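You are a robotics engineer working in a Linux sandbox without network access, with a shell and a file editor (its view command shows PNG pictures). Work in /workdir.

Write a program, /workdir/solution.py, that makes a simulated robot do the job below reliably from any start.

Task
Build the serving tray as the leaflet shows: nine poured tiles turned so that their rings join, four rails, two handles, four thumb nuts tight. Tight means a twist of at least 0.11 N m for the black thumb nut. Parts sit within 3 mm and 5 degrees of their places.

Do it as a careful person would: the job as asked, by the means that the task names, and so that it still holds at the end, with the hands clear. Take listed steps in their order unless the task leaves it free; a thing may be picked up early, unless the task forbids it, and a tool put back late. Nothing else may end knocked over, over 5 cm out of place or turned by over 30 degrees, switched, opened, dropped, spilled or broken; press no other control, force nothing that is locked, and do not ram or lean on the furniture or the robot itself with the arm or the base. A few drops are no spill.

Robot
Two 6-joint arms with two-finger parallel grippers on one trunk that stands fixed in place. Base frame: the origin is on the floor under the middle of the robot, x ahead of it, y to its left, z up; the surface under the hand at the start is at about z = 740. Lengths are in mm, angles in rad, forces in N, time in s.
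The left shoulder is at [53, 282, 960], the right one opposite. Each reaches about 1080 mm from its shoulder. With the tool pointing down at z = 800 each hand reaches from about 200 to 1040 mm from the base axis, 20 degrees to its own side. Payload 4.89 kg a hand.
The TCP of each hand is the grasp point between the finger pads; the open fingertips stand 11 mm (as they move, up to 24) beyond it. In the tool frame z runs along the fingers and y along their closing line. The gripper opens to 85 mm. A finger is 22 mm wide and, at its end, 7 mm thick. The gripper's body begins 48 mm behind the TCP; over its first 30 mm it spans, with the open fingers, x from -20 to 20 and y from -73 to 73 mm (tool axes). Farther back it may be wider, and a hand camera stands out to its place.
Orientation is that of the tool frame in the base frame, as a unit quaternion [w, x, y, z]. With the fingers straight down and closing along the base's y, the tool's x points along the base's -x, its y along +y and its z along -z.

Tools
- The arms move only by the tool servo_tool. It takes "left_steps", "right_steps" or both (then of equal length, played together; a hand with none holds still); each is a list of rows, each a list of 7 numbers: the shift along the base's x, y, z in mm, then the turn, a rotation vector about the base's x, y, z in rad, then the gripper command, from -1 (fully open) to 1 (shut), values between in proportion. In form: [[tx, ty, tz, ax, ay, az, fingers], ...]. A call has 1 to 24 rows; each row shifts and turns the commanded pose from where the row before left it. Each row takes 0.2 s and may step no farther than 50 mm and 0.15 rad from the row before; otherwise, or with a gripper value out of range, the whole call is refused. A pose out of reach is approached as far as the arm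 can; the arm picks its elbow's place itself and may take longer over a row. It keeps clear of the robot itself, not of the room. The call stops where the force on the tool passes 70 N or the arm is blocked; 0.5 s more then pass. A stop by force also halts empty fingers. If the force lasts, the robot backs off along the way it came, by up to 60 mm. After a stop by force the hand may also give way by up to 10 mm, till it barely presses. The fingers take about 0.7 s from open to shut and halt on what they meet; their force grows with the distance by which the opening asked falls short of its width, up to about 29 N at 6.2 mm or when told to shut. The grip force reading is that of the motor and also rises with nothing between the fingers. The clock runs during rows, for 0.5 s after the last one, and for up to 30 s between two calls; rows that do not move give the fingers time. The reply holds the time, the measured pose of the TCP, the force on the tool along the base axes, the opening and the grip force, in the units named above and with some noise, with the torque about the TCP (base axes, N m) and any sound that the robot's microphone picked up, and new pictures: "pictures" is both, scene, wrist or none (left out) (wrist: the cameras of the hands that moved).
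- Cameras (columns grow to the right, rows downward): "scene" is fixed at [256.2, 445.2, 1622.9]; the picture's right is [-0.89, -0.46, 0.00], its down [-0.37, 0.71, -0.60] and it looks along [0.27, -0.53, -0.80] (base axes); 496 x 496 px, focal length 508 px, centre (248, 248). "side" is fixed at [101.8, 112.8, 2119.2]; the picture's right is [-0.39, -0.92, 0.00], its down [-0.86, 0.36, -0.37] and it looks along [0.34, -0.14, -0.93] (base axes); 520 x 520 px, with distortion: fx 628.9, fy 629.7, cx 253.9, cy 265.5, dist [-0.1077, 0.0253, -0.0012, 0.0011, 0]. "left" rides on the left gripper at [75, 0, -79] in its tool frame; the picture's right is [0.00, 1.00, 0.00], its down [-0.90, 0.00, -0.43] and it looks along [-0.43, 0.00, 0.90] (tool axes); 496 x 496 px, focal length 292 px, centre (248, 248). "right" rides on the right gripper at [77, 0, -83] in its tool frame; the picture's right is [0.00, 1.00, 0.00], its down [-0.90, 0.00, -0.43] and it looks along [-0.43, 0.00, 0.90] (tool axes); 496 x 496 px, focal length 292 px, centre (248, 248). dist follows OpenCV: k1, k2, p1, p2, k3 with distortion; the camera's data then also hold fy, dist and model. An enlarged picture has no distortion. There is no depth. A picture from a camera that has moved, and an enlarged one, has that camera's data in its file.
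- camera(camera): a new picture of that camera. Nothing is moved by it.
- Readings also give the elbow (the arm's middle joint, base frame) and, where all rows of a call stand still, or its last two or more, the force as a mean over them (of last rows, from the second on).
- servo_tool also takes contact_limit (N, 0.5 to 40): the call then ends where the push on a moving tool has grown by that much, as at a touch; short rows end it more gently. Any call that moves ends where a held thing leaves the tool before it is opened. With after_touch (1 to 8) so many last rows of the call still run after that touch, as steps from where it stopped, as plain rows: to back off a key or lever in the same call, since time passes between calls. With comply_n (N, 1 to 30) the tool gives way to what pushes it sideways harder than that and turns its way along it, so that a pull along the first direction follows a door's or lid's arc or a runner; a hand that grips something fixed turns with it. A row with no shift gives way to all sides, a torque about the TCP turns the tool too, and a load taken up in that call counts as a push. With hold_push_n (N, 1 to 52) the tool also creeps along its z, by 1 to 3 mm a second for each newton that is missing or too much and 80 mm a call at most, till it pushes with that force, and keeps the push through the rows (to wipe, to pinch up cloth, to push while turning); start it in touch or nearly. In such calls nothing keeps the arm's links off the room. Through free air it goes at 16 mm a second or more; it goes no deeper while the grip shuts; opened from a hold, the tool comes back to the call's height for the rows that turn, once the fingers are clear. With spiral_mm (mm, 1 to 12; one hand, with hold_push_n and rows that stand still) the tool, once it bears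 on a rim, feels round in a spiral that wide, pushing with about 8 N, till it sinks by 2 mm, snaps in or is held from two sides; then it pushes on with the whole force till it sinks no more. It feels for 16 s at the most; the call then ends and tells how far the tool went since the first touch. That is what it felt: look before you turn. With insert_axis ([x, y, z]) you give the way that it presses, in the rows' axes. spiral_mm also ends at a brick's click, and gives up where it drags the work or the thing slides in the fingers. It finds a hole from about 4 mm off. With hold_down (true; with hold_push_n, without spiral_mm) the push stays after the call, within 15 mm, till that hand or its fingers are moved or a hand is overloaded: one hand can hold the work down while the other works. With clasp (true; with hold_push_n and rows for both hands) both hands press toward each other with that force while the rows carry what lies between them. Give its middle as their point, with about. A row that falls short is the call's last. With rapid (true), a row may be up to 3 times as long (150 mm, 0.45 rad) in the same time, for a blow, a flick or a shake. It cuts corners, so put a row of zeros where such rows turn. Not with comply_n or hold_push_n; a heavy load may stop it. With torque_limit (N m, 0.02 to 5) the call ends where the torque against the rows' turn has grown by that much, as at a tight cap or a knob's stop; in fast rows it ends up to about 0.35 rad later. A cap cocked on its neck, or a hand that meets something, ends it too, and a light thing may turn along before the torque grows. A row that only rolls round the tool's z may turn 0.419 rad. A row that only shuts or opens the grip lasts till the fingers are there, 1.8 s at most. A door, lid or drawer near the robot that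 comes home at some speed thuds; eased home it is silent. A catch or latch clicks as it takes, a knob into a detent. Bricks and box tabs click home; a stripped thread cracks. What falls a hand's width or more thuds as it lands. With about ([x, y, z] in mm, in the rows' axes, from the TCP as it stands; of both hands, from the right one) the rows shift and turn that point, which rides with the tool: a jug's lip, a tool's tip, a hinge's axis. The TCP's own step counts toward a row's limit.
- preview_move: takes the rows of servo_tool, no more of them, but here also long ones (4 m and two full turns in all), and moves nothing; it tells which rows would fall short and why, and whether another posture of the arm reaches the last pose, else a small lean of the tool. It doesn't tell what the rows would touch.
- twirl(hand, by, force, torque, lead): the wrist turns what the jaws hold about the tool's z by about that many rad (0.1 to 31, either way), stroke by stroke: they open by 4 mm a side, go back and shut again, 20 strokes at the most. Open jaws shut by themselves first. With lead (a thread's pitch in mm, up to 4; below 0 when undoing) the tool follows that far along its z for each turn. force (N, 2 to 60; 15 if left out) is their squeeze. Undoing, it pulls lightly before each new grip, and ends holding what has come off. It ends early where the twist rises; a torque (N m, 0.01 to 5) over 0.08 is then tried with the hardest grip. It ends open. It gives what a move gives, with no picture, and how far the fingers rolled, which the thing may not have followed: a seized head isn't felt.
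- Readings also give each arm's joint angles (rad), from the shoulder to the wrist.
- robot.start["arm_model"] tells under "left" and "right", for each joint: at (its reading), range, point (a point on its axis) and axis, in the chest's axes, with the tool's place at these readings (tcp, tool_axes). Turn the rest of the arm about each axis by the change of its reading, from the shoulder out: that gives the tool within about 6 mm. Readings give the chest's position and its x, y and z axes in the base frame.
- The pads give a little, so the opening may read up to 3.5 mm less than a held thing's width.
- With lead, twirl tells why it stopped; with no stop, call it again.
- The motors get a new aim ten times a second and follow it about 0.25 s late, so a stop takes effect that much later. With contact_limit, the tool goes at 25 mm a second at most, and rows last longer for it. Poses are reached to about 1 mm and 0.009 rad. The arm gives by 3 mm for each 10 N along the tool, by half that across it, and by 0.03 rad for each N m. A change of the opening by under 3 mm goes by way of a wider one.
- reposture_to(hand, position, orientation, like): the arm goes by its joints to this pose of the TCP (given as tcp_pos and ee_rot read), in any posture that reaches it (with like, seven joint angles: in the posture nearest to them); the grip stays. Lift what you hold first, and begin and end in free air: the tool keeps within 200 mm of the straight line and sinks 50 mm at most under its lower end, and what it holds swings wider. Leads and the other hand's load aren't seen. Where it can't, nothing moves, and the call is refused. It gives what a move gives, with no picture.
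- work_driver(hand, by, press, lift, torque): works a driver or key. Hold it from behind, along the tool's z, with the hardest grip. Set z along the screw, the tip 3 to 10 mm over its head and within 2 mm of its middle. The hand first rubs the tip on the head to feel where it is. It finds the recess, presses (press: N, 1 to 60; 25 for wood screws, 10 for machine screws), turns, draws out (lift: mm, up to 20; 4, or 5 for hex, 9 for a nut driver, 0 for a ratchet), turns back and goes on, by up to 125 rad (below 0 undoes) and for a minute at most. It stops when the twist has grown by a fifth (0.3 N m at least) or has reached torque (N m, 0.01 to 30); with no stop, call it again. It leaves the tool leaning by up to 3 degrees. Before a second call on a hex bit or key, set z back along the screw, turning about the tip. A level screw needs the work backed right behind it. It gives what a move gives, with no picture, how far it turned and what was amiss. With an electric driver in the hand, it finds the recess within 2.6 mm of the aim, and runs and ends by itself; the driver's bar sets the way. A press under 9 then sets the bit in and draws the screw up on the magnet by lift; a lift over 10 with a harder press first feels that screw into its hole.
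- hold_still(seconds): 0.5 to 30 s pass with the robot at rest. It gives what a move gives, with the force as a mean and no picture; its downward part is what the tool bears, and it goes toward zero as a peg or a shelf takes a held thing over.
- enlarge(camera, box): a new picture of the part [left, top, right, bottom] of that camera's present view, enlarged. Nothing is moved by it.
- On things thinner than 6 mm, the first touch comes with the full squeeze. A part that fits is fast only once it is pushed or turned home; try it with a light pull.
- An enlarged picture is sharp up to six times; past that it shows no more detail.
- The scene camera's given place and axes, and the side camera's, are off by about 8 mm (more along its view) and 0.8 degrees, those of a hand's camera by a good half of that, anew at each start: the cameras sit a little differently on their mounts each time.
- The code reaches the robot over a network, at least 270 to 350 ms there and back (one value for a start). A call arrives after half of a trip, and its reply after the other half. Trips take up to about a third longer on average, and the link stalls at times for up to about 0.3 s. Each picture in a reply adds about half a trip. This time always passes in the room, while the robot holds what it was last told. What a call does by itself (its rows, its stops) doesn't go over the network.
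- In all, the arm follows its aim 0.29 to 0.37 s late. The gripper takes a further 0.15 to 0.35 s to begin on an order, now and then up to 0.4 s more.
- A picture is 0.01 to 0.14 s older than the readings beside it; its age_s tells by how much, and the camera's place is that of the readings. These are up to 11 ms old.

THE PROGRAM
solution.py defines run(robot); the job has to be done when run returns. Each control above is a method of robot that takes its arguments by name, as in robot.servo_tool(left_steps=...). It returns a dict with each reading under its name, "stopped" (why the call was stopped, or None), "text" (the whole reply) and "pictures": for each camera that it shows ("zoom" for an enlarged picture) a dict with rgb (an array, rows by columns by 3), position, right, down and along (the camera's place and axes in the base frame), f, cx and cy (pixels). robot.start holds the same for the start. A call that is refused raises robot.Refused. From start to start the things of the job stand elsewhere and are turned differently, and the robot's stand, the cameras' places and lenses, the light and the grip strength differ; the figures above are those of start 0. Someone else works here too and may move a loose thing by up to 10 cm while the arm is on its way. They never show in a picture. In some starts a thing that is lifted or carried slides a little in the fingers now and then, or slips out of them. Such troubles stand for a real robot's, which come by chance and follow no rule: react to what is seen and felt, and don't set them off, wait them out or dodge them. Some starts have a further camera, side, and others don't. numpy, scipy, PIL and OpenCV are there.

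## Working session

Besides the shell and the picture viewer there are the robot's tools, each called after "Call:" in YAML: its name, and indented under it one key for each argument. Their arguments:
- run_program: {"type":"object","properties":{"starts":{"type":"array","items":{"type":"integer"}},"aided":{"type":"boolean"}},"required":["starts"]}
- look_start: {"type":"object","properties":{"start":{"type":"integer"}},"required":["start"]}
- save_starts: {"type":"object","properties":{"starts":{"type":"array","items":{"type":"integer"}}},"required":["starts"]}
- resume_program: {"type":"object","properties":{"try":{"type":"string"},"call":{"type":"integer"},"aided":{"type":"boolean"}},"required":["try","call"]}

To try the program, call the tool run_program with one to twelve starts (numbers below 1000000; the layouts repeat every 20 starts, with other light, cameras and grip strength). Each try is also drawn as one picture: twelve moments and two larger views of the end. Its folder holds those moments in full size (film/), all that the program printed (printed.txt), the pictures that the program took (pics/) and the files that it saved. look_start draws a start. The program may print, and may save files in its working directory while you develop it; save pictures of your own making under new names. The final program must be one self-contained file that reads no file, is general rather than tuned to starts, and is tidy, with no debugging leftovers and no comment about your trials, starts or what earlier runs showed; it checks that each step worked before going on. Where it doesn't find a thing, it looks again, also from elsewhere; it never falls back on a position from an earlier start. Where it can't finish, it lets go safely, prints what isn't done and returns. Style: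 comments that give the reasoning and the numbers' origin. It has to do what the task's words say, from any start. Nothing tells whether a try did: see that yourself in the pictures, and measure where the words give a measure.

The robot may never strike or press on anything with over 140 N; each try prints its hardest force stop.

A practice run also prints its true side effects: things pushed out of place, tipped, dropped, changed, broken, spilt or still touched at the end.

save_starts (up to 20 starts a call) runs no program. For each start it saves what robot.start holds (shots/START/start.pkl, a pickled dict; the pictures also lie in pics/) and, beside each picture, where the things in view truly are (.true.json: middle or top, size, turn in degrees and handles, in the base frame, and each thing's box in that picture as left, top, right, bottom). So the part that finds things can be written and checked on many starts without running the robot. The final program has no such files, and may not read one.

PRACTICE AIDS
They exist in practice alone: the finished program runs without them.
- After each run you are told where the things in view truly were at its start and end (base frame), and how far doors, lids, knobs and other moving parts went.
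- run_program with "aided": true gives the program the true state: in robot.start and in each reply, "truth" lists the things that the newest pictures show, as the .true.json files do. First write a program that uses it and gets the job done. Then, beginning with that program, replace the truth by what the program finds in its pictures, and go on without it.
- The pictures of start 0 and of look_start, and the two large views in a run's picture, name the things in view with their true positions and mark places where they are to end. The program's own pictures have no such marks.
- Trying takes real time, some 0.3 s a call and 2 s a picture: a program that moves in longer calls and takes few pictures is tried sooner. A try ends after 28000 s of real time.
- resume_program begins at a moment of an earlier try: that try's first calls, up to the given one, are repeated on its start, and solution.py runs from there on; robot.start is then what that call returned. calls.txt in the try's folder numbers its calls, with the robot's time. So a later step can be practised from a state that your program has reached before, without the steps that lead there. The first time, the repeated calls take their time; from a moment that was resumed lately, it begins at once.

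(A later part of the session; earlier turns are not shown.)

```bash
cd /workdir && sed -n 125,150p runs/018_start80/dev.txt | cut -c1-170; grep -n -A8 "REVIEW" runs/018_start74/dev.txt | cut -c1-170 | head -50
```

```text
[207 470s]     rim look_at_base tray [-0.1  0.1  0. ] [-0.   0.  -0.1] g0.97 
[207 470s]     rim sits corner tile [ 0.  -0.5  1.3] [-0.2  0.   0.1] g1.00 like 0.67
[207 470s]     misfit [0.5 1.4]
[207 470s]   REVIEW
[209 474s]     climb look_at_base base [0. 0. 0.] [0. 0. 0.] 0.85
[209 474s]     rim look_at_base tray [0.2 0.4 0. ] [-0.   0.  -0.1] g0.98 
[209 474s]     rim sits middle tile [0.1 0.2 2.6] [ 0.  -0.8  0.4] g1.00 like 0.58
[209 474s]     misfit [0.4 3. ]
[209 474s]     rim sits edge tile [-0.6 -0.3  2. ] [ 0.  -1.6 -0. ] g1.00 like 0.70
[209 474s]     misfit [0.7 2.7]
[209 474s]     rim sits edge tile [-0.6  0.4  1.9] [-0.1 -0.2 -0. ] g1.00 like 0.72
[209 474s]     misfit [0.7 2. ]
[209 474s]     rim sits edge tile [-0.1 -0.5  2.2] [ 0.5 -0.6 -0.2] g1.00 like 0.74
[209 474s]     misfit [0.6 2.7]
[209 474s]     rim sits edge tile [-0.5 -0.1  1.9] [-0.5  0.1 -0.2] g1.00 like 0.68
[209 474s]     misfit [0.6 2.2]
[209 474s]     rim sits corner tile [-0.4 -0.3  0.8] [ 0.4 -0.6  0.3] g1.00 like 0.80
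[209 474s]     misfit [0.6 1.2]
[209 474s]     rim sits corner tile [-0.2 -0.1  1.2] [ 0.9 -0.7 -0.8] g1.00 like 0.70
[209 474s]     misfit [0.7 1.9]
[209 474s]     rim sits corner tile [0.1 0.4 0.1] [-1.3 -1.6 -0.2] g1.00 like 0.75
[209 474s]     misfit [0.5 1.4]
[209 474s]     rim sits corner tile [0.4 0.1 0.9] [ 0.2 -1.1 -0. ] g1.00 like 0.80
[209 474s]     misfit [0.4 1.4]
[209 474s]   SEARCH
[211 479s]   EXAMINE
142:[239 531s]   REVIEW
143-[241 536s]     climb look_at_base base [0. 0. 0.] [0. 0. 0.] 0.85
144-[241 536s]     rim look_at_base tray [-0.2  0.   0. ] [ 0.  0. -0.] g0.97 
145-[241 536s]     rim sits middle tile [ 0.3 -0.   3. ] [-0.  -0.4  0.1] g1.00 like 0.57
146-[241 536s]     misfit [0.3 3.2]
147-[241 536s]     rim sits edge tile [-0.5 -0.4  2.3] [-0.  -0.1 -0.1] g1.00 like 0.70
148-[241 536s]     misfit [0.7 2.4]
149-[241 536s]     rim sits edge tile [-0.3 -0.5  2. ] [-0.1 -0.7  0.1] g1.00 like 0.72
150-[241 536s]     misfit [0.6 2.3]
--
660:[765 2385s]   REVIEW
661-[767 2389s]     climb look_at_base base [0. 0. 0.] [ 0. -0. -0.] 0.82
662-[767 2389s]     rim look_at_base tray [-0.2 -0.3  0. ] [0. 0. 0.] g1.00 
663-[767 2389s]     rim sits corner tile [ 0.5  0.4 -0.3] [-0.3 -0.6 -0.1] g1.00 like 0.69
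664-[767 2389s]     misfit [1.5 0.7]
665-[767 2389s]     rim sits corner tile [0.  0.4 0.2] [-0.1 -1.2 -0.1] g1.00 like 0.81
666-[767 2389s]     misfit [1.2 0.8]
667-[767 2389s]     rim sits corner tile [ 0.2 -0.6 -0.1] [ 0.1  1.2 -0.2] g0.91 like 0.78
668-[767 2389s]     misfit [1.5 0.7]
```

```bash
cd /workdir && grep -n "REVIEW" runs/018_*/dev.txt; echo; grep -B8 -A16 "edge tile had to be dragged" runs/018_start74/dev.txt | cut -c1-170 | head -34; echo ......; awk '/^\[19[0-9] |^\[2[0-3][0-9] /' runs/018_start75/dev.txt | cut -c1-170
```

```text
runs/018_start74/dev.txt:142:[239 531s]   REVIEW
runs/018_start74/dev.txt:660:[765 2385s]   REVIEW
runs/018_start75/dev.txt:212:[321 744s]   REVIEW
runs/018_start76/dev.txt:146:[256 563s]   REVIEW
runs/018_start76/dev.txt:590:[723 2328s]   REVIEW
runs/018_start79/dev.txt:187:[293 647s]   REVIEW
runs/018_start80/dev.txt:128:[207 470s]   REVIEW
runs/018_start85/dev.txt:128:[230 512s]   REVIEW
runs/018_start85/dev.txt:500:[630 2069s]   REVIEW

[133 310s]     ribs look_at_base 1 [0. 0. 0.] [0. 0. 0.] n 20 
[133 310s]     rim sits edge tile [-0.  -0.2  0.2] [ 0.  -0.2 -0.1] g0.85 like 0.43
[133 310s]     misfit [0.2 0.3]
[133 310s]   MAKE_WAY
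[133 310s]   DRAG
[133 310s]   SLIDE
[135 320s]     move slide STOP ow 9 (right hand): the force on the tool changed by as much as  off [-0.5 -0.5  4.2] F [-0.1  0.3  0.9] M [ 0.02 -0.02  0.02] w 0.2
[137 328s]     move slide free off [ 0.1  0.9 -0.1] F [3.26 1.38 8.04] M [ 0.04 -0.05  0.02] w 0.2
[138 330s] ** Setback: the edge tile had to be dragged clear.
[138 330s]   RECOVER
[141 337s]     climb look_at_base base [0. 0. 0.] [0. 0. 0.] 0.88
[141 337s]     ribs look_at_base 1 [0.2 0.3 0. ] [0. 0. 0.] n 20 
[141 337s]   SEARCH
[143 342s]   EXAMINE
[149 354s]     climb examine edge tile [0. 0. 0.] [ 1.7  0.  -0. ] 0.86
[149 354s]     rim examine edge tile [-0.2  0.1 -0.1] [-1.6 -0.2 -1.4] g0.98 like 0.74
[149 354s]   examined True edge tile [ 803.5 -337.4  740.6] tilt 0 roll 0 on table True
[149 354s] PICK edge tile right [ 803. -337.  741.] yaw -85 tilt 0 tips 5.5 open 62 room 15.4
[151 360s]     rim pick edge tile [ 0.5 -0.2  0. ] [-0.   0.  -0.1] g1.00 like 0.71
[153 365s]     move close_on free off [-0.   0.  -0.2] F [-0.04 -0.27 -0.05] M [-0.01 -0.02  0.03] w 62.2
[154 367s]     picked w 50.3 [-0.11  0.   26.13]
[154 367s]   line_up [ 0. 53.  0.] yaw -92 h 5.4
[157 374s]     rim check_hold edge tile [-0.4  0.6  0.5] [ 0.  -0.5 -0.1] g1.00 
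[157 374s]     rim check_hold edge tile [-0.6  0.6  0.6] [ 0.  -0.5 -0.2] g1.00 
[159 378s]     settled 0.4 calls 1
--
[267 589s]     climb examine middle tile [0. 0. 9.] [3.4 1.7 0.1] 0.64
[267 589s]     rim examine middle tile [-1.3  0.2  3. ] [-2.4 -2.3 -1.5] g0.86 like 0.65
[267 589s]   examined True middle tile [674.1 -11.  752.6] tilt 1 roll 1 on table False
[267 589s]   MAKE_WAY
[267 589s]   DRAG
[267 589s]   SLIDE
[271 608s]     move slide STOP ow 9 (left hand): the force on the tool changed by as much as w off [-0.6 -0.1  4.3] F [-0.2 -0.5  1.4] M [0.   0.03 0.  ] w 0.0
[272 614s]     move slide free off [  0.5   0.9 -21.8] F [-0.99  2.4   4.99] M [0.04 0.06 0.01] w 0.0
......
[191 456s]     settled 0.5 calls 6
[192 458s]     move lay_tile STOP ow 5 (left hand): the force on the tool changed by as much as w off [-0.3  0.8  2.5] F [ 2.3 -1.1 -0.2] M [-0.01 -0.04 -0.05] w 50.1
[197 466s]     climb look_at_base base [0. 0. 0.] [0.  0.  0.6] 0.88
[197 466s]     ribs look_at_base 1 [-0.1  0.1  0. ] [ 0.   0.  -0.6] n 20 
[197 466s]     rim sits edge tile [-0.6  0.3 -0. ] [0.1 0.8 0.2] g0.94 like 0.47
[197 466s]     misfit [0.8 0.4]
[197 466s]   MAKE_WAY
[198 473s] PICK edge tile right [ 985. -188.  740.] yaw 58 tilt 0 tips 2.5 open 62 room 34.3
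[200 479s]     rim pick edge tile [-0.8 -0.1 -0. ] [-0.  -0.  -1.5] g0.95 like 0.69
[202 484s]     move close_on free off [-0.3  0.8 -0.4] F [0.01 0.32 0.11] M [-0.01 -0.01  0.03] w 61.7
[203 486s]     picked w 50.0 [10.11  0.   23.79]
[203 486s]   PUT_DOWN
[206 495s]     move put_down STOP ow 7 (right hand): the force on the tool changed by as much as  off [-0.5  0.3  6.4] F [ 0.5 -1.1 -0.5] M [ 0.02 -0.04 -0.01] w 50.0
[209 501s] ** Setback: the edge tile has been laid down anew.
[209 501s]   RECOVER
[212 507s]     climb look_at_base base [0. 0. 0.] [0. 0. 0.] 0.88
[212 507s]     ribs look_at_base 1 [-0.1 -0.4  0. ] [ 0.  0. -0.] n 20 
[212 507s]   SEARCH
[214 512s]   EXAMINE
[220 525s]     climb examine edge tile [-0.7 -0.8  0. ] [-0.   1.7  0. ] 0.87
[220 525s]     rim examine edge tile [ 0.   0.2 -0.5] [ 0.  -1.2 -2. ] g0.98 like 0.77
[220 525s]   examined True edge tile [ 743.9 -276.5  740.3] tilt 0 roll 0 on table True
[220 525s] PICK edge tile right [ 744. -276.  740.] yaw 58 tilt 0 tips 2.5 open 62 room 11.9
[222 531s]     rim pick edge tile [0.4 0.2 0. ] [-0.  0.  0.] g1.00 like 0.66
[224 535s]     move close_on free off [-0.2  0.1 -0.4] F [ 0.07  0.05 -0.11] M [0.01 0.   0.  ] w 62.0
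[225 538s]     picked w 50.2 [ 0.09  0.   23.02]
[225 538s]   line_up [ 0. 53.  0.] yaw -95 h 5.4
[228 545s]     rim check_hold edge tile [-1.1  0.2  1. ] [ 0.  -0.3  0. ] g1.00 
[228 545s]     rim check_hold edge tile [-1.3  0.2  1.2] [-0.  -0.4  0. ] g0.98 
[234 556s]     settled 0.5 calls 5
[235 558s]     move lay_tile STOP ow 5 (right hand): the force on the tool changed by as much as  off [-0.5 -0.2  2.1] F [ 0.1 -0.7  0.6] M [0.01 0.01 0.  ] w 50.2
```

```bash
cd /workdir && awk '/^\[5[5-9][0-9] |^\[60[0-9] /' runs/018_start85/dev.txt | cut -c1-190; echo; awk '/^\[6[2-5][0-9] /' runs/018_start76/dev.txt | cut -c1-190
```

```text
[550 1629s]     move tighten free off [-0.1  0.5 -0.3] F [-0.09  0.07  0.08] M [0.01 0.   0.  ] w 37.2
[551 1682s]     twirl 12.566370614359172 -> [621.9, 128.9, 801.3] 36.0 [0.01, -0.01, 0.01] fingers rolled: 12.566; strokes: 5
[552 1683s]     move tighten free off [-0.4  0.3 -0.4] F [-0.11 -0.26  0.08] M [-0.01  0.03  0.02] w 36.0
[553 1699s]     twirl 12.566370614359172 -> [621.7, 128.7, 800.1] 36.7 [0.01, 0.01, 0.01] fingers rolled: 0.628; strokes: 2; stopped: the twist at the wrist rose to the torque asked for
[557 1706s]     climb look_at_base base [0. 0. 0.] [-0.  -0.   0.6] 0.84
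[557 1706s]     rim look_at_base tray [-0.3 -0.3  0. ] [ 0.  -0.  -0.5] g0.97 
[557 1706s]     rim sits thumb nut [ 0.1 -0.1 -0.1] [-0.5  0.8  0. ] g0.91 like 0.46
[557 1706s]     misfit [0.1 0.1]
[557 1706s]   MAKE_WAY
[557 1706s] PICK thumb nut left [1049.  344.  740.] yaw -33 tilt 0 tips 3 open 30 room 1.4
[559 1715s]     rim pick thumb nut [-0.7  0.3  0. ] [ 0.  -0.  -0.5] g0.72 like 0.89
[559 1715s]     shares pick thumb nut [0.9 0.1]
[561 1719s]     settled 0.58 calls 1
[562 1722s]     move close_on free off [0.4 0.6 1.1] F [ 0.05  0.21 -0.2 ] M [-0.01  0.04  0.02] w 29.5
[563 1724s]     picked w 23.0 [10.75  0.   28.77]
[563 1724s]   PUT_DOWN
[566 1732s]     move put_down STOP ow 8 (left hand): the force on the tool changed by as much as w off [0.1 0.1 2.8] F [-0.44  0.39  3.71] M [ 0.04 -0.04 -0.03] w 23.0
[569 1739s] ** Setback: the thumb nut has been laid down anew.
[569 1739s]   RECOVER
[572 1746s]     climb look_at_base base [0. 0. 0.] [-0.  0.  0.] 0.84
[572 1746s]     rim look_at_base tray [-0.  0.  0.] [ 0.  0. -0.] g0.97 
[572 1746s]   SEARCH
[574 1752s]     shares suspects thumb nut [0.81 0.19]
[574 1752s]   EXAMINE
[580 1765s]     body thumb nut [841.1 346.4 751.5] roll 146 pitch -22 [[0.84, 0.16], [0.9, 0.1], [0.89, 0.11]]
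[580 1765s]   examined True thumb nut [836.7 340.9 743.1] tilt 40 roll 40 on table False
[580 1765s]   MAKE_WAY
[580 1765s] PICK thumb nut left [837. 341. 743.] yaw -128 tilt 40 tips 3 open 36 room 18.6
[582 1783s]     rim pick thumb nut [-0.2  0.1 -0. ] [-0.   0.  -0.1] g0.30 like 0.90
[582 1783s] ** Setback: the thumb nut is not where it was.
[582 1783s]   RECOVER
[585 1792s]     climb look_at_base base [0. 0. 0.] [-0.   0.   0.6] 0.84
[585 1792s]     rim look_at_base tray [-0. -0.  0.] [ 0.   0.  -0.6] g0.96 
[585 1792s]   SEARCH
[587 1798s]     shares suspects thumb nut [0.83 0.17]
[587 1798s]   EXAMINE
[593 1812s]     body thumb nut [841.1 340.2 751.9] roll -158 pitch -32 [[0.9, 0.1], [0.84, 0.16], [0.89, 0.11]]
[593 1812s]   examined True thumb nut [836.5 345.5 743.5] tilt 40 roll 40 on table False
[593 1812s]   MAKE_WAY
[593 1812s] PICK thumb nut left [836. 345. 743.] yaw -49 tilt 40 tips 5.5 open 36 room 32.0
[595 1828s]     rim pick thumb nut [-0.5 -2.   0. ] [-0.  -0.  -0.1] g0.19 like 0.85
[595 1828s] ** Setback: the thumb nut is not where it was.
[595 1828s]   RECOVER
[598 1836s]     climb look_at_base base [0. 0. 0.] [-0.  -0.   0.6] 0.84
[598 1836s]     rim look_at_base tray [0.1 0.2 0. ] [-0.   0.  -0.6] g0.97 
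[598 1836s]   SEARCH
[600 1842s]     shares suspects thumb nut [0.83 0.17]
[600 1842s]   EXAMINE
[606 1856s]     body thumb nut [837.6 343.3 750.2] roll 171 pitch -1 [[0.88, 0.12], [0.89, 0.11], [0.89, 0.11]]
[606 1856s]     rim examine thumb nut [-0.2 -0.9  1.2] [-8.5  0.6 -0.3] g0.73 like 0.92
[606 1856s]   examined True thumb nut [838.3 343.4 740.3] tilt 0 roll 0 on table True
[608 1872s]     rim look_at_studs stud [-0.  -0.2  0. ] [ 0. -0.  0.] g0.64 
[608 1872s] PICK thumb nut left [838. 343. 740.] yaw -29 tilt 0 tips 3 open 36 room 37.9

[620 1769s]     twirl 12.566370614359172 -> [636.6, 138.0, 805.2] 36.1 [0.04, 0.0, -0.02] fingers rolled: 12.566; strokes: 5
[621 1771s]     move tighten free off [ 0.6 -0.5  0.4] F [-0.02 -0.03  0.07] M [ 0.    0.02 -0.03] w 36.1
[622 1823s]     twirl 12.566370614359172 -> [636.9, 137.5, 801.8] 37.4 [-0.03, 0.0, 0.01] fingers rolled: 12.566; strokes: 5
[623 1825s]     move tighten free off [-0.2 -0.6 -0.2] F [-0.04 -0.18 -0.09] M [-0.03  0.02  0.01] w 37.4
[624 1877s]     twirl 12.566370614359172 -> [636.2, 138.1, 799.7] 37.4 [-0.01, 0.02, -0.02] fingers rolled: 12.566; strokes: 5
[625 1879s]     move tighten free off [ 0.2 -0.3 -0.6] F [ 0.1   0.11 -0.08] M [ 0.   -0.03  0.02] w 37.4
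[626 1894s]     twirl 12.566370614359172 -> [636.0, 138.5, 799.7] 36.5 [0.02, 0.02, 0.01] fingers rolled: 0.524; strokes: 2; stopped: the twist at the wrist rose to the torque asked for
[630 1900s]     climb look_at_base base [-1. -0.  0.] [-0.  -0.   0.6] 0.84
[630 1900s]     rim look_at_base tray [0.5 0.3 0. ] [ 0.  -0.  -0.4] g0.98 
[630 1900s]     rim sits thumb nut [-0.1 -0.3 -0.3] [-0.   0.6 -0. ] g0.81 like 0.53
[630 1900s]     misfit [0.3 0.3]
[630 1900s]   MAKE_WAY
[630 1900s]   DRAG
[630 1900s]   SLIDE
[633 1915s]     move slide STOP ow 8 (left hand): the force on the tool changed by as much as w off [-0.5  0.2  5. ] F [-0.3 -0.9  0.7] M [ 0.04  0.03 -0.02] w 0.2
[635 1923s]     move slide free off [  2.8  -4.4 -11. ] F [ 3.01 -0.73  5.71] M [ 0.02 -0.1   0.  ] w 0.2
[636 1925s] ** Setback: the thumb nut had to be dragged clear.
[636 1925s]   RECOVER
[639 1932s]     climb look_at_base base [0. 0. 0.] [-0.  -0.   0.6] 0.85
[639 1932s]     rim look_at_base tray [-0.   0.2  0. ] [-0.  -0.  -0.6] g0.99 
[639 1932s]   SEARCH
[641 1938s]     shares suspects thumb nut [0.37 0.63]
[641 1938s]     patches [([649.0, 394.0], 0.29), ([649.0, 409.0], 0.29), ([679.0, 394.0], 0.29), ([679.0, 409.0], 0.29), ([697.0, 397.0], 0.29)]
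[641 1938s]   EXAMINE
[647 1952s]     body thumb nut [822.6 432.3 389. ] roll 90 pitch -46 [[0.0, 0.0], [0.0, 0.0], [0.7, 0.3]]
[647 1952s]   examined False thumb nut [822.6 432.3 389. ] tilt 90 roll 90 on table False
[647 1952s]   EXAMINE
[653 1972s]     body thumb nut [839.1 417.1 422.8] roll -85 pitch -32 [[0.0, 0.0], [0.0, 1.0], [0.66, 0.34]]
[653 1972s]   examined False thumb nut [839.1 417.1 422.8] tilt 86 roll 86 on table False
[655 1985s]     shares suspects thumb nut [0.74 0.26]
[655 1985s]   EXAMINE
[657 1992s]     body thumb nut [894.9 300.6 756.4] roll 148 pitch 8 [[0.98, 0.02]]
[657 1992s]   examined True thumb nut [899.  296.2 747.1] tilt 33 roll 33 on table False
[659 2001s]     rim look_at_studs stud [-0.1  0.1 -0. ] [ 0. -0.  0.] g0.66 
[659 2001s] PICK thumb nut left [899. 296. 747.] yaw 43 tilt 33 tips 5.5 open 36 room 3.5
```

```bash
cd /workdir && awk '/^\[4[6-9][0-9] |^\[5[0-4][0-9] /' runs/018_start74/dev.txt | cut -c1-200; echo;  awk '/^\[66[0-9] |^\[6[7-9][0-9] /' runs/018_start74/dev.txt | cut -c1-200
```

```text
[460 1060s]     move slip_on free off [ 0.1 -0.   0.2] F [ 0.18 -0.04 -0.35] M [ 0.01  0.   -0.01] w 19.8
[461 1063s]     move slip_on free off [-0.5  0.3  1.6] F [-0.21 -0.15  1.79] M [ 0.    0.02 -0.03] w 19.8
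[461 1063s]     down True 0.1 calls 0
[466 1070s]     climb look_at_base base [0. 0. 0.] [ 0.  -0.   0.6] 0.86
[466 1070s]     rim look_at_base tray [0.  0.3 0. ] [-0.  -0.  -0.4] g0.95 
[466 1070s]     rim sits upper rail [-0.9 -0.   0.6] [ 0.2 -0.1 -0.2] g0.91 like 0.35
[466 1070s]     misfit [1.  0.8]
[468 1075s]     rim look_at_studs stud [ 0.4 -0.1 -0. ] [ 0.  0. -0.] g0.69 
[470 1079s]     rim look_at_studs stud [ 0.5 -0.7  0. ] [ 0.  0. -0.] g0.72 
[470 1079s] PICK handle left [805. 113. 741.] yaw 89 tilt 0 tips 14 open 26 room 15.7
[472 1084s]     rim pick handle [0.7 8.3 0. ] [-0.  -0.   0.1] g0.60 like 0.56
[472 1084s]     rim pick handle [-0.5  8.3  0. ] [0.  0.  0.1] g0.63 like 0.61
[472 1084s]     rim pick handle [0.5 8.3 0. ] [0.  0.  0.1] g0.58 like 0.53
[472 1084s] ** Setback: the handle is not where it was.
[472 1084s]   RECOVER
[475 1093s]     climb look_at_base base [0. 0. 0.] [-0.  -0.   0.6] 0.86
[475 1093s]     rim look_at_base tray [-0.2  0.3  0. ] [ 0.  -0.  -0.3] g0.97 
[475 1093s]   SEARCH
[477 1097s]     shares suspects handle [0.92 0.08]
[477 1097s]   EXAMINE
[483 1110s]     body handle [796.3  84.9 740.5] roll 0 pitch -1 [[0.95, 0.05], [0.95, 0.05], [0.91, 0.09]]
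[483 1110s]     rim examine handle [-0.1  0.4  0.1] [ 7.  -0.7  0.3] g0.95 like 0.83
[483 1110s]   examined True handle [795.8  84.8 740.6] tilt 0 roll 0 on table True
[486 1134s]     climb look_at_base base [ 1. -0.  0.] [0. 0. 0.] 0.85
[486 1134s]     rim look_at_base tray [-0.4 -0.1  0. ] [ 0.   0.  -0.1] g0.97 
[488 1138s]     rim look_at_studs stud [-0.1 -0.   0. ] [-0. -0. -0.] g0.67 
[490 1142s]     rim look_at_studs stud [-0.3 -0.3  0. ] [0. 0. 0.] g0.66 
[490 1142s] PICK handle right [ 811. -145.  741.] yaw 88 tilt 0 tips 14 open 26 room 11.5
[492 1148s]     rim pick handle [ 0.2  0.  -0. ] [ 0.   0.  -0.1] g1.00 like 0.83
[492 1148s]     rim pick handle [ 1.2  0.  -0. ] [ 0.  0. -0.] g0.77 like 0.79
[492 1148s]     rim pick handle [-1. -0. -0.] [-0.  0. -0.] g0.81 like 0.77
[494 1154s]     move close_on free off [-0.4 -0.2 -0.7] F [ 0.41  0.25 -0.42] M [ 0.01  0.   -0.02] w 25.4
[495 1156s]     picked w 9.7 [-0.1   0.   37.33]
[495 1156s]   line_up [  0. -91.  18.] yaw -1 h 15.5
[497 1161s]     rim check_hold handle [0.2 0.1 0.5] [-0.3  0.2  0.1] g0.75 
[497 1161s]     rim check_hold handle [0.1 0.1 0.4] [-0.2  0.3  0.1] g0.75 
[498 1164s]     settled 0.51 calls 0
[499 1166s]     move slip_on free off [0.1 0.  0.1] F [ 0.07 -0.25 -0.37] M [ 0.05  0.02 -0.02] w 9.7
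[500 1168s]     move slip_on STOP ow 7 (right hand): the force on the tool changed by as much as  off [-0.8  0.2  1.4] F [0.68 0.39 2.25] M [ 0.    0.05 -0.02] w 9.7
[500 1168s]     down True -0.1 calls 0
[505 1175s]     climb look_at_base base [0. 0. 0.] [-0.  -0.   0.6] 0.84
[505 1175s]     rim look_at_base tray [0.2 0.3 0. ] [ 0.   0.  -0.5] g0.97 
[505 1175s]     rim sits handle [-0.9 -0.3 -0.2] [0.4 0.1 0.1] g0.93 like 0.67
[505 1175s]     misfit [1.  0.4]
[507 1181s]     rim look_at_studs stud [ 0.2 -0.1 -0. ] [-0. -0. -0.] g0.83 
[509 1185s]     rim look_at_studs stud [ 0.1 -0.4 -0. ] [-0. -0.  0.] g0.80 
[509 1185s] PICK handle right [796.  85. 741.] yaw 89 tilt 0 tips 14 open 20 room 1.2
[511 1191s]     rim pick handle [-0.2 -0.6 -0. ] [ 0.  0. -0.] g1.00 like 0.71
[511 1191s]     rim pick handle [ 0.9 -0.6 -0. ] [-0.  0. -0.] g0.78 like 0.68
[511 1191s]     rim pick handle [-1.5 -0.6 -0. ] [-0.  -0.  -0.1] g0.80 like 0.66
[513 1196s]     settled 0.55 calls 1
[514 1198s]     move close_on STOP ow 6 (right hand): the force on the tool changed by as much as  off [ 0.3 -0.1  9.6] F [-0.8 -0.8  0.8] M [ 0.03 -0.01 -0.04] w 20.4
[514 1198s] ** Setback: the fingers met something beside the handle.
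[514 1198s]   RECOVER
[517 1205s]     climb look_at_base base [0. 0. 0.] [-0.  -0.   0.6] 0.84
[517 1205s]     rim look_at_base tray [-0.4 -0.   0. ] [-0.   0.  -0.4] g0.97 
[519 1210s]     rim look_at_studs stud [0.5 0.2 0. ] [ 0.  0. -0.] g0.83 
[521 1214s]     rim look_at_studs stud [ 0.4 -0.1  0. ] [0. 0. 0.] g0.83 
[521 1214s] PICK handle right [796.  85. 741.] yaw 89 tilt 0 tips 14 open 20 room 1.9
[523 1221s]     rim pick handle [ 0.1 -0.2 -0. ] [-0.  0.  0.] g1.00 like 0.70
[523 1221s]     rim pick handle [ 1.3 -0.2  0. ] [ 0.  0. -0.] g0.78 like 0.67
[523 1221s]     rim pick handle [-1.1 -0.2  0. ] [-0.  0. -0.] g0.78 like 0.64
[524 1224s]     settled 0.55 calls 0
[525 1226s]     move close_on STOP ow 6 (right hand): the force on the tool changed by as much as  off [-0.8  0.5  9.6] F [ 0.1 -0.1  1.1] M [-0.03  0.02 -0.02] w 20.3
[525 1226s] ** Setback: the fingers met something beside the handle.
[525 1226s]   RECOVER
[528 1233s]     climb look_at_base base [0. 0. 0.] [0.  0.  0.6] 0.84
[528 1233s]     rim look_at_base tray [-0.2  0.1  0. ] [-0.   0.  -0.5] g0.99 
[530 1238s]     rim look_at_studs stud [-0.4  0.5  0. ] [ 0. -0.  0.] g0.89 
[532 1242s]     rim look_at_studs stud [-0.4 -0.1 -0. ] [-0.  0.  0.] g0.78 
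[532 1242s] PICK handle right [797.  85. 741.] yaw -91 tilt 0 tips 14 open 20 room 1.9
[534 1248s]     rim pick handle [ 0.1 -0.  -0. ] [-0. -0. -0.] g0.97 like 0.80
[534 1248s]     rim pick handle [ 1.3 -0.1 -0. ] [-0.  -0.  -0.1] g0.75 like 0.77
[534 1248s]     rim pick handle [-1.2 -0.1 -0. ] [-0.  -0.  -0.1] g0.78 like 0.75
[535 1251s]     settled 0.24 calls 0
[536 1253s]     move close_on STOP ow 6 (right hand): the force on the tool changed by as much as  off [-0.2 -0.1  9.3] F [ 0.3 -0.9  1.4] M [ 0.02  0.03 -0.01] w 19.8
[536 1253s] ** Setback: the fingers met something beside the handle.
[536 1253s]   RECOVER
[539 1260s]     climb look_at_base base [0. 0. 0.] [0.  0.  0.6] 0.84
[539 1260s]     rim look_at_base tray [-0.2  0.1  0. ] [-0.   0.  -0.4] g0.97 
[541 1265s]     rim look_at_studs stud [ 0.   0.1 -0. ] [-0.  0. -0.] g0.80 
[543 1269s]     rim look_at_studs stud [ 0.5 -0.2  0. ] [ 0. -0.  0.] g0.83 
[543 1269s] PICK handle right [797.  85. 741.] yaw 89 tilt 0 tips 14 open 20 room 2.1
[545 1276s]     rim pick handle [-0.1 -0.1 -0. ] [-0.  0. -0.] g1.00 like 0.71
[545 1276s]     rim pick handle [ 1.1 -0.1 -0. ] [ 0.  0. -0.] g0.78 like 0.67
[545 1276s]     rim pick handle [-1.3 -0.1 -0. ] [0. 0. 0.] g0.78 like 0.66
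[546 1279s]     settled 0.43 calls 0
[547 1281s]     move close_on STOP ow 6 (right hand): the force on the tool changed by as much as  off [0.4 0.1 9.3] F [-0.1  0.5  2.2] M [0.   0.03 0.04] w 20.1
[547 1281s] ** Setback: the fingers met something beside the handle.
[547 1281s]   RECOVER

[660 1691s]     rim look_at_studs stud [0.3 0.  0. ] [0. 0. 0.] g0.72 
[660 1691s] PICK thumb nut left [776. 304. 741.] yaw 8 tilt 0 tips 3 open 36 room 58.2
[662 1695s]     rim pick thumb nut [-0.7  0.4  0. ] [ 0.  -0.  -0.6] g0.83 like 0.91
[662 1695s]     shares pick thumb nut [0.94 0.06]
[664 1699s]     move close_on free off [0.1 0.4 0.8] F [-0.09  0.21 -0.07] M [-0.02 -0.02 -0.02] w 36.2
[665 1702s]     picked w 23.5 [ 0.26  0.   27.63]
[665 1702s]   line_up [-91.  91.  21.] yaw 89 h 12.5
[666 1704s]     move go STOP ow 9 (left hand): the held thing left the tool; the commanded p off [164.3 188.9  19.2] F [ 0.2  0.  -0.1] M [ 0.   -0.01  0.  ] w 0.0
[666 1704s] ** Setback: the left arm was stopped (stopped in row 9 (left hand): the held thing left the tool; the commanded pose is now the measured one).
[666 1704s]   RECOVER
[667 1706s]     move free_hand free off [0.8 1.3 1.1] F [ 0.06 -0.05  0.  ] M [-0.02  0.01 -0.04] w 0.0
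[670 1713s]     climb look_at_base base [0. 0. 0.] [ 0.  -0.   0.6] 0.82
[670 1713s]     rim look_at_base tray [-0.2 -0.1 -0. ] [-0.  -0.  -0.5] g0.99 
[670 1713s]   SEARCH
[672 1718s]     shares suspects thumb nut [0.87 0.13]
[672 1718s]   EXAMINE
[678 1732s]     body thumb nut [773.2 306.7 740.6] roll 9 pitch 1 [[0.92, 0.08], [0.95, 0.05], [0.94, 0.06]]
[678 1732s]     rim examine thumb nut [ 0.2 -0.8  0.2] [-7.8 -0.8 -0.8] g0.71 like 0.93
[678 1732s]   examined True thumb nut [773.1 305.9 740.6] tilt 0 roll 0 on table True
[680 1747s]     rim look_at_studs stud [ 0.2 -0.   0. ] [0. 0. 0.] g0.72 
[680 1747s] PICK thumb nut left [773. 306. 741.] yaw 9 tilt 0 tips 3 open 36 room 55.8
[682 1752s]     rim pick thumb nut [-0.2 -0.1  0. ] [ 0.  -0.  -0.9] g0.88 like 0.90
[682 1752s]     shares pick thumb nut [0.96 0.04]
[684 1756s]     move close_on free off [ 0.7  0.1 -0.1] F [-0.04 -0.22  0.  ] M [ 0.01  0.01 -0.02] w 36.2
[685 1758s]     picked w 23.5 [ 0.66  0.   26.83]
[685 1758s]   line_up [-91.  91.  21.] yaw 89 h 12.5
[687 1764s]     rim check_hold thumb nut [-0.3  0.1 -0.4] [-0.  -0.8  0. ] g0.95 
[687 1764s]     rim check_hold thumb nut [ 0.1  0.1 -0.9] [-0.  -0.4  0. ] g0.95 
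[692 1773s]     settled 0.49 calls 4
[693 1775s]     move screw_on STOP ow 7 (left hand): the force on the tool changed by as much as w off [0.6 0.2 1.2] F [ 0.8  0.3 -2.2] M [ 0.04 -0.03  0.01] w 23.5
[693 1775s]     down True 6.7 calls 0
[694 1777s]   TIGHTEN
[695 1779s]     move tighten free off [ 0.1 -0.8  0.8] F [-0.12 -0.06 -0.09] M [-0.02 -0.03  0.01] w 31.7
[696 1821s]     twirl 12.566370614359172 -> [584.7, 82.7, 804.7] 35.6 [-0.01, -0.04, 0.01] fingers rolled: 12.566; strokes: 5
[697 1823s]     move tighten free off [ 0.1 -0.5  1. ] F [-0.15 -0.02  0.02] M [0. 0. 0.] w 35.6
[698 1873s]     twirl 12.566370614359172 -> [584.4, 81.8, 802.8] 35.6 [-0.01, -0.02, 0.03] fingers rolled: 12.566; strokes: 5
[699 1875s]     move tighten free off [ 0.3 -0.6 -0.2] F [ 0.05  0.15 -0.02] M [ 0.01 -0.01  0.02] w 35.6
```

```bash
cd /workdir && awk '/^\[(7[0-9]|8[0-9]|9[0-9]) |^\[1[5-8][0-9] /' runs/018_start79/dev.txt | cut -c1-200; echo;  awk '/^\[2[6-9][0-9] /' runs/018_start79/dev.txt | cut -c1-200 | head -32; python3 my/show.py 3 500 74:511,523,545
```

```text
[70 183s]     rim pick middle tile [-0.6  0.2  0. ] [0.  0.  0.1] g0.70 like 0.70
[72 187s]     move close_on free off [-0.6 -0.9  0.3] F [ 0.14 -0.04  0.36] M [-0.02 -0.02  0.01] w 62.3
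[73 189s]     picked w 49.9 [ 0.52  0.   23.66]
[73 189s]   line_up [0. 0. 0.] yaw 2 h 5.4
[74 193s]     move go STOP ow 17 (right hand): the held thing left the tool; the commanded off [  5.1 -77.7   5.7] F [ 0.1 -0.3  0. ] M [0.07 0.01 0.03] w 0.0
[74 193s] ** Setback: the right arm was stopped (stopped in row 17 (right hand): the held thing left the tool; the commanded pose is now the measured one).
[74 193s]   RECOVER
[75 196s]     move free_hand free off [ 0.2 -0.9 -0.3] F [-0.22  0.03  0.09] M [0.   0.   0.03] w 0.0
[78 201s]     climb look_at_base base [0. 0. 0.] [0. 0. 0.] 0.75
[78 201s]     ribs look_at_base 1 [-0.1  0.3  0. ] [ 0.  0. -0.] n 48 
[78 201s]   SEARCH
[80 205s]   EXAMINE
[86 218s]     climb examine middle tile [-0.5  1.9  9.5] [-1.7 -6.7  0.6] 0.79
[86 218s]     rim examine middle tile [-1.5  0.6  1.2] [ 2.4  6.  -0.9] g0.83 like 0.66
[86 218s]   examined True middle tile [659.  -22.2 750.3] tilt 1 roll 1 on table False
[88 223s]     climb look_at_base base [0. 0. 0.] [0. 0. 0.] 0.76
[88 223s]     ribs look_at_base 1 [-0.3 -0.2  0. ] [0. 0. 0.] n 48 
[88 223s] PICK middle tile right [659. -22. 750.] yaw -6 tilt 1 tips 2.5 open 62 room 19.8
[90 228s]     rim pick middle tile [ 0.1  0.4 -0. ] [-0.   0.  -0.1] g0.82 like 0.65
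[92 232s]     move close_on free off [ 0.9  0.2 -0.4] F [0.17 0.12 0.12] M [-0.02 -0.02  0.02] w 62.4
[93 234s]     picked w 49.9 [ 0.86  0.   23.11]
[93 234s]   line_up [0. 0. 0.] yaw 2 h 5.4
[95 238s]     rim check_hold middle tile [ 0.6  0.8 -0.7] [ 0.1  0.4 -0.2] g0.91 
[95 238s]     rim check_hold middle tile [ 0.7  0.8 -0.8] [ 0.   0.8 -0.1] g0.91 
[99 246s]     settled 0.35 calls 3
[157 355s]     settled 0.66 calls 8
[158 357s]     move lay_tile STOP ow 6 (right hand): the force on the tool changed by as much as  off [ 0.6 -0.2  2.4] F [ 2.51 -0.02  2.71] M [ 0.   -0.05 -0.01] w 49.9
[163 366s]     climb look_at_base base [ 0. -1.  0.] [0. 0. 0.] 0.88
[163 366s]     ribs look_at_base 1 [-0.1  0.8  0. ] [ 0.  0. -0.] n 20 
[163 366s]     rim sits edge tile [-0.3  0.4  0.3] [-0.3 -0.5  0.3] g0.95 like 0.69
[163 366s]     misfit [0.6 0.6]
[163 366s]   MAKE_WAY
[163 366s] PICK edge tile right [ 922. -143.  740.] yaw 56 tilt 0 tips 2.5 open 62 room 27.2
[165 372s]     rim pick edge tile [-0.5  0.1  0. ] [ 0.  -0.  -2.6] g0.95 like 0.65
[167 376s]     move close_on free off [ 0.6 -0.  -0.3] F [0.03 0.13 0.06] M [ 0.   -0.01 -0.04] w 62.1
[168 379s] ** Setback: the fingers did not shut on the edge tile squarely.
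[168 379s]   RECOVER
[171 386s]     climb look_at_base base [0. 0. 0.] [0.  0.  0.6] 0.88
[171 386s]     ribs look_at_base 1 [0.2 0.  0. ] [ 0.   0.  -0.6] n 20 
[171 386s]   MAKE_WAY
[171 386s] PICK edge tile right [ 921. -143.  740.] yaw 54 tilt 0 tips 5.5 open 62 room 32.3
[173 392s]     rim pick edge tile [0.6 0.7 0. ] [-0.   0.  -0.1] g0.00 like -0.03
[173 392s] ** Setback: the edge tile is not where it was.
[173 392s]   RECOVER
[176 399s]     climb look_at_base base [0. 0. 0.] [0.  0.  0.6] 0.88
[176 399s]     ribs look_at_base 1 [-0.1  0.2  0. ] [ 0.   0.  -0.6] n 20 
[176 399s]   SEARCH
[178 404s]   EXAMINE
[184 416s]     climb examine edge tile [0.  0.  0.8] [ 0.  -1.7 -1.7] 0.85
[184 416s]     rim examine edge tile [-0.1  0.  -0.4] [-0.6  1.4 -0.9] g0.99 like 0.73
[184 416s]   examined True edge tile [ 885.6 -217.1  739.8] tilt 0 roll 0 on table True
[184 416s] PICK edge tile right [ 886. -217.  740.] yaw -130 tilt 0 tips 5.5 open 62 room 21.2
[186 424s]     rim pick edge tile [ 0.4 -0.4  0. ] [-0.  0. -0.] g0.73 like 0.69
[188 428s]     move close_on free off [-0.9 -0.9  0.2] F [ 0.02  0.04 -0.03] M [ 0.02 -0.01 -0.02] w 62.4
[189 431s]     picked w 50.0 [ 1.23  0.   26.57]
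[189 431s]   line_up [ 0. 53.  0.] yaw -88 h 5.4

[261 575s]     climb look_at_base base [0. 0. 0.] [0.  0.  0.6] 0.86
[261 575s]     ribs look_at_base 1 [0.  0.2 0. ] [ 0.   0.  -0.6] n 4 
[261 575s]     rim sits corner tile [0.4 0.  0.8] [ 0.1  0.2 -0. ] g0.98 like 0.64
[261 575s]     misfit [0.4 0.9]
[261 575s] PICK corner tile right [ 800. -206.  740.] yaw 74 tilt 0 tips 4 open 62 room 29.8
[263 581s]     rim pick corner tile [ 0.9 -0.1  0. ] [0.  0.  0.1] g0.98 like 0.65
[265 585s]     move close_on free off [0.  0.2 0.5] F [ 0.11 -0.02 -0.1 ] M [-0.01  0.    0.03] w 61.9
[266 587s]     picked w 50.2 [ 0.36  0.   24.96]
[266 587s]   line_up [ 53. -53.   0.] yaw 92 h 7.8
[267 590s]     move go STOP ow 9 (right hand): the held thing left the tool; the commanded  off [  75.1 -226.4   27.9] F [ 0.4  0.7 -0.4] M [ 0.07  0.02 -0.01] w 0.0
[267 590s] ** Setback: the right arm was stopped (stopped in row 9 (right hand): the held thing left the tool; the commanded pose is now the measured one).
[267 590s]   RECOVER
[268 592s]     move free_hand free off [ 0.6 -0.9  1.5] F [ 0.18  0.04 -0.17] M [-0.02  0.04 -0.02] w 0.0
[271 599s]     climb look_at_base base [0. 0. 0.] [0.  0.  0.6] 0.86
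[271 599s]     ribs look_at_base 1 [-0.1 -0.1  0. ] [ 0.   0.  -0.6] n 4 
[271 599s]   SEARCH
[273 603s]   EXAMINE
[279 615s]     climb examine corner tile [0. 0. 0.] [ 1.7 -1.7  0. ] 0.84
[279 615s]     rim examine corner tile [0.2 0.1 0.2] [-1.1  2.1 -0.7] g0.98 like 0.76
[279 615s]   examined True corner tile [ 808.  -208.8  739.8] tilt 0 roll 0 on table True
[279 615s] PICK corner tile right [ 808. -209.  740.] yaw -105 tilt 0 tips 4 open 62 room 42.8
[281 622s]     rim pick corner tile [-0.   0.1  0. ] [-0.  -0.  -0.1] g0.93 like 0.73
[283 626s]     move close_on free off [-0.5 -0.1 -0.2] F [-0.19  0.02  0.11] M [-0.01 -0.01 -0.02] w 62.0
[284 628s]     picked w 50.0 [ 0.02  0.   24.86]
[284 628s]   line_up [ 53. -53.   0.] yaw -88 h 7.9
[286 634s]     rim check_hold corner tile [-0.  -0.  -0.1] [-0.  -0.7  0.4] g1.00 
[286 634s]     rim check_hold corner tile [-0.1 -0.  -0.1] [-0.  -0.8  0.3] g1.00 
[287 636s]     settled 0.22 calls 0
[288 638s]     move lay_tile STOP ow 5 (right hand): the force on the tool changed by as much as  off [-0.  -0.2  1.9] F [-0.13 -0.32  2.02] M [-0.04  0.07  0.01] w 50.0
[293 647s]     climb look_at_base base [0. 0. 0.] [0.  0.  0.6] 0.86
[293 647s]     rim look_at_base tray [-0.1  0.2  0. ] [ 0.   0.  -0.5] g0.98 
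[293 647s]     rim sits corner tile [-0.4  0.   0.7] [-0.2  1.7  0.6] g0.98 like 0.70
```

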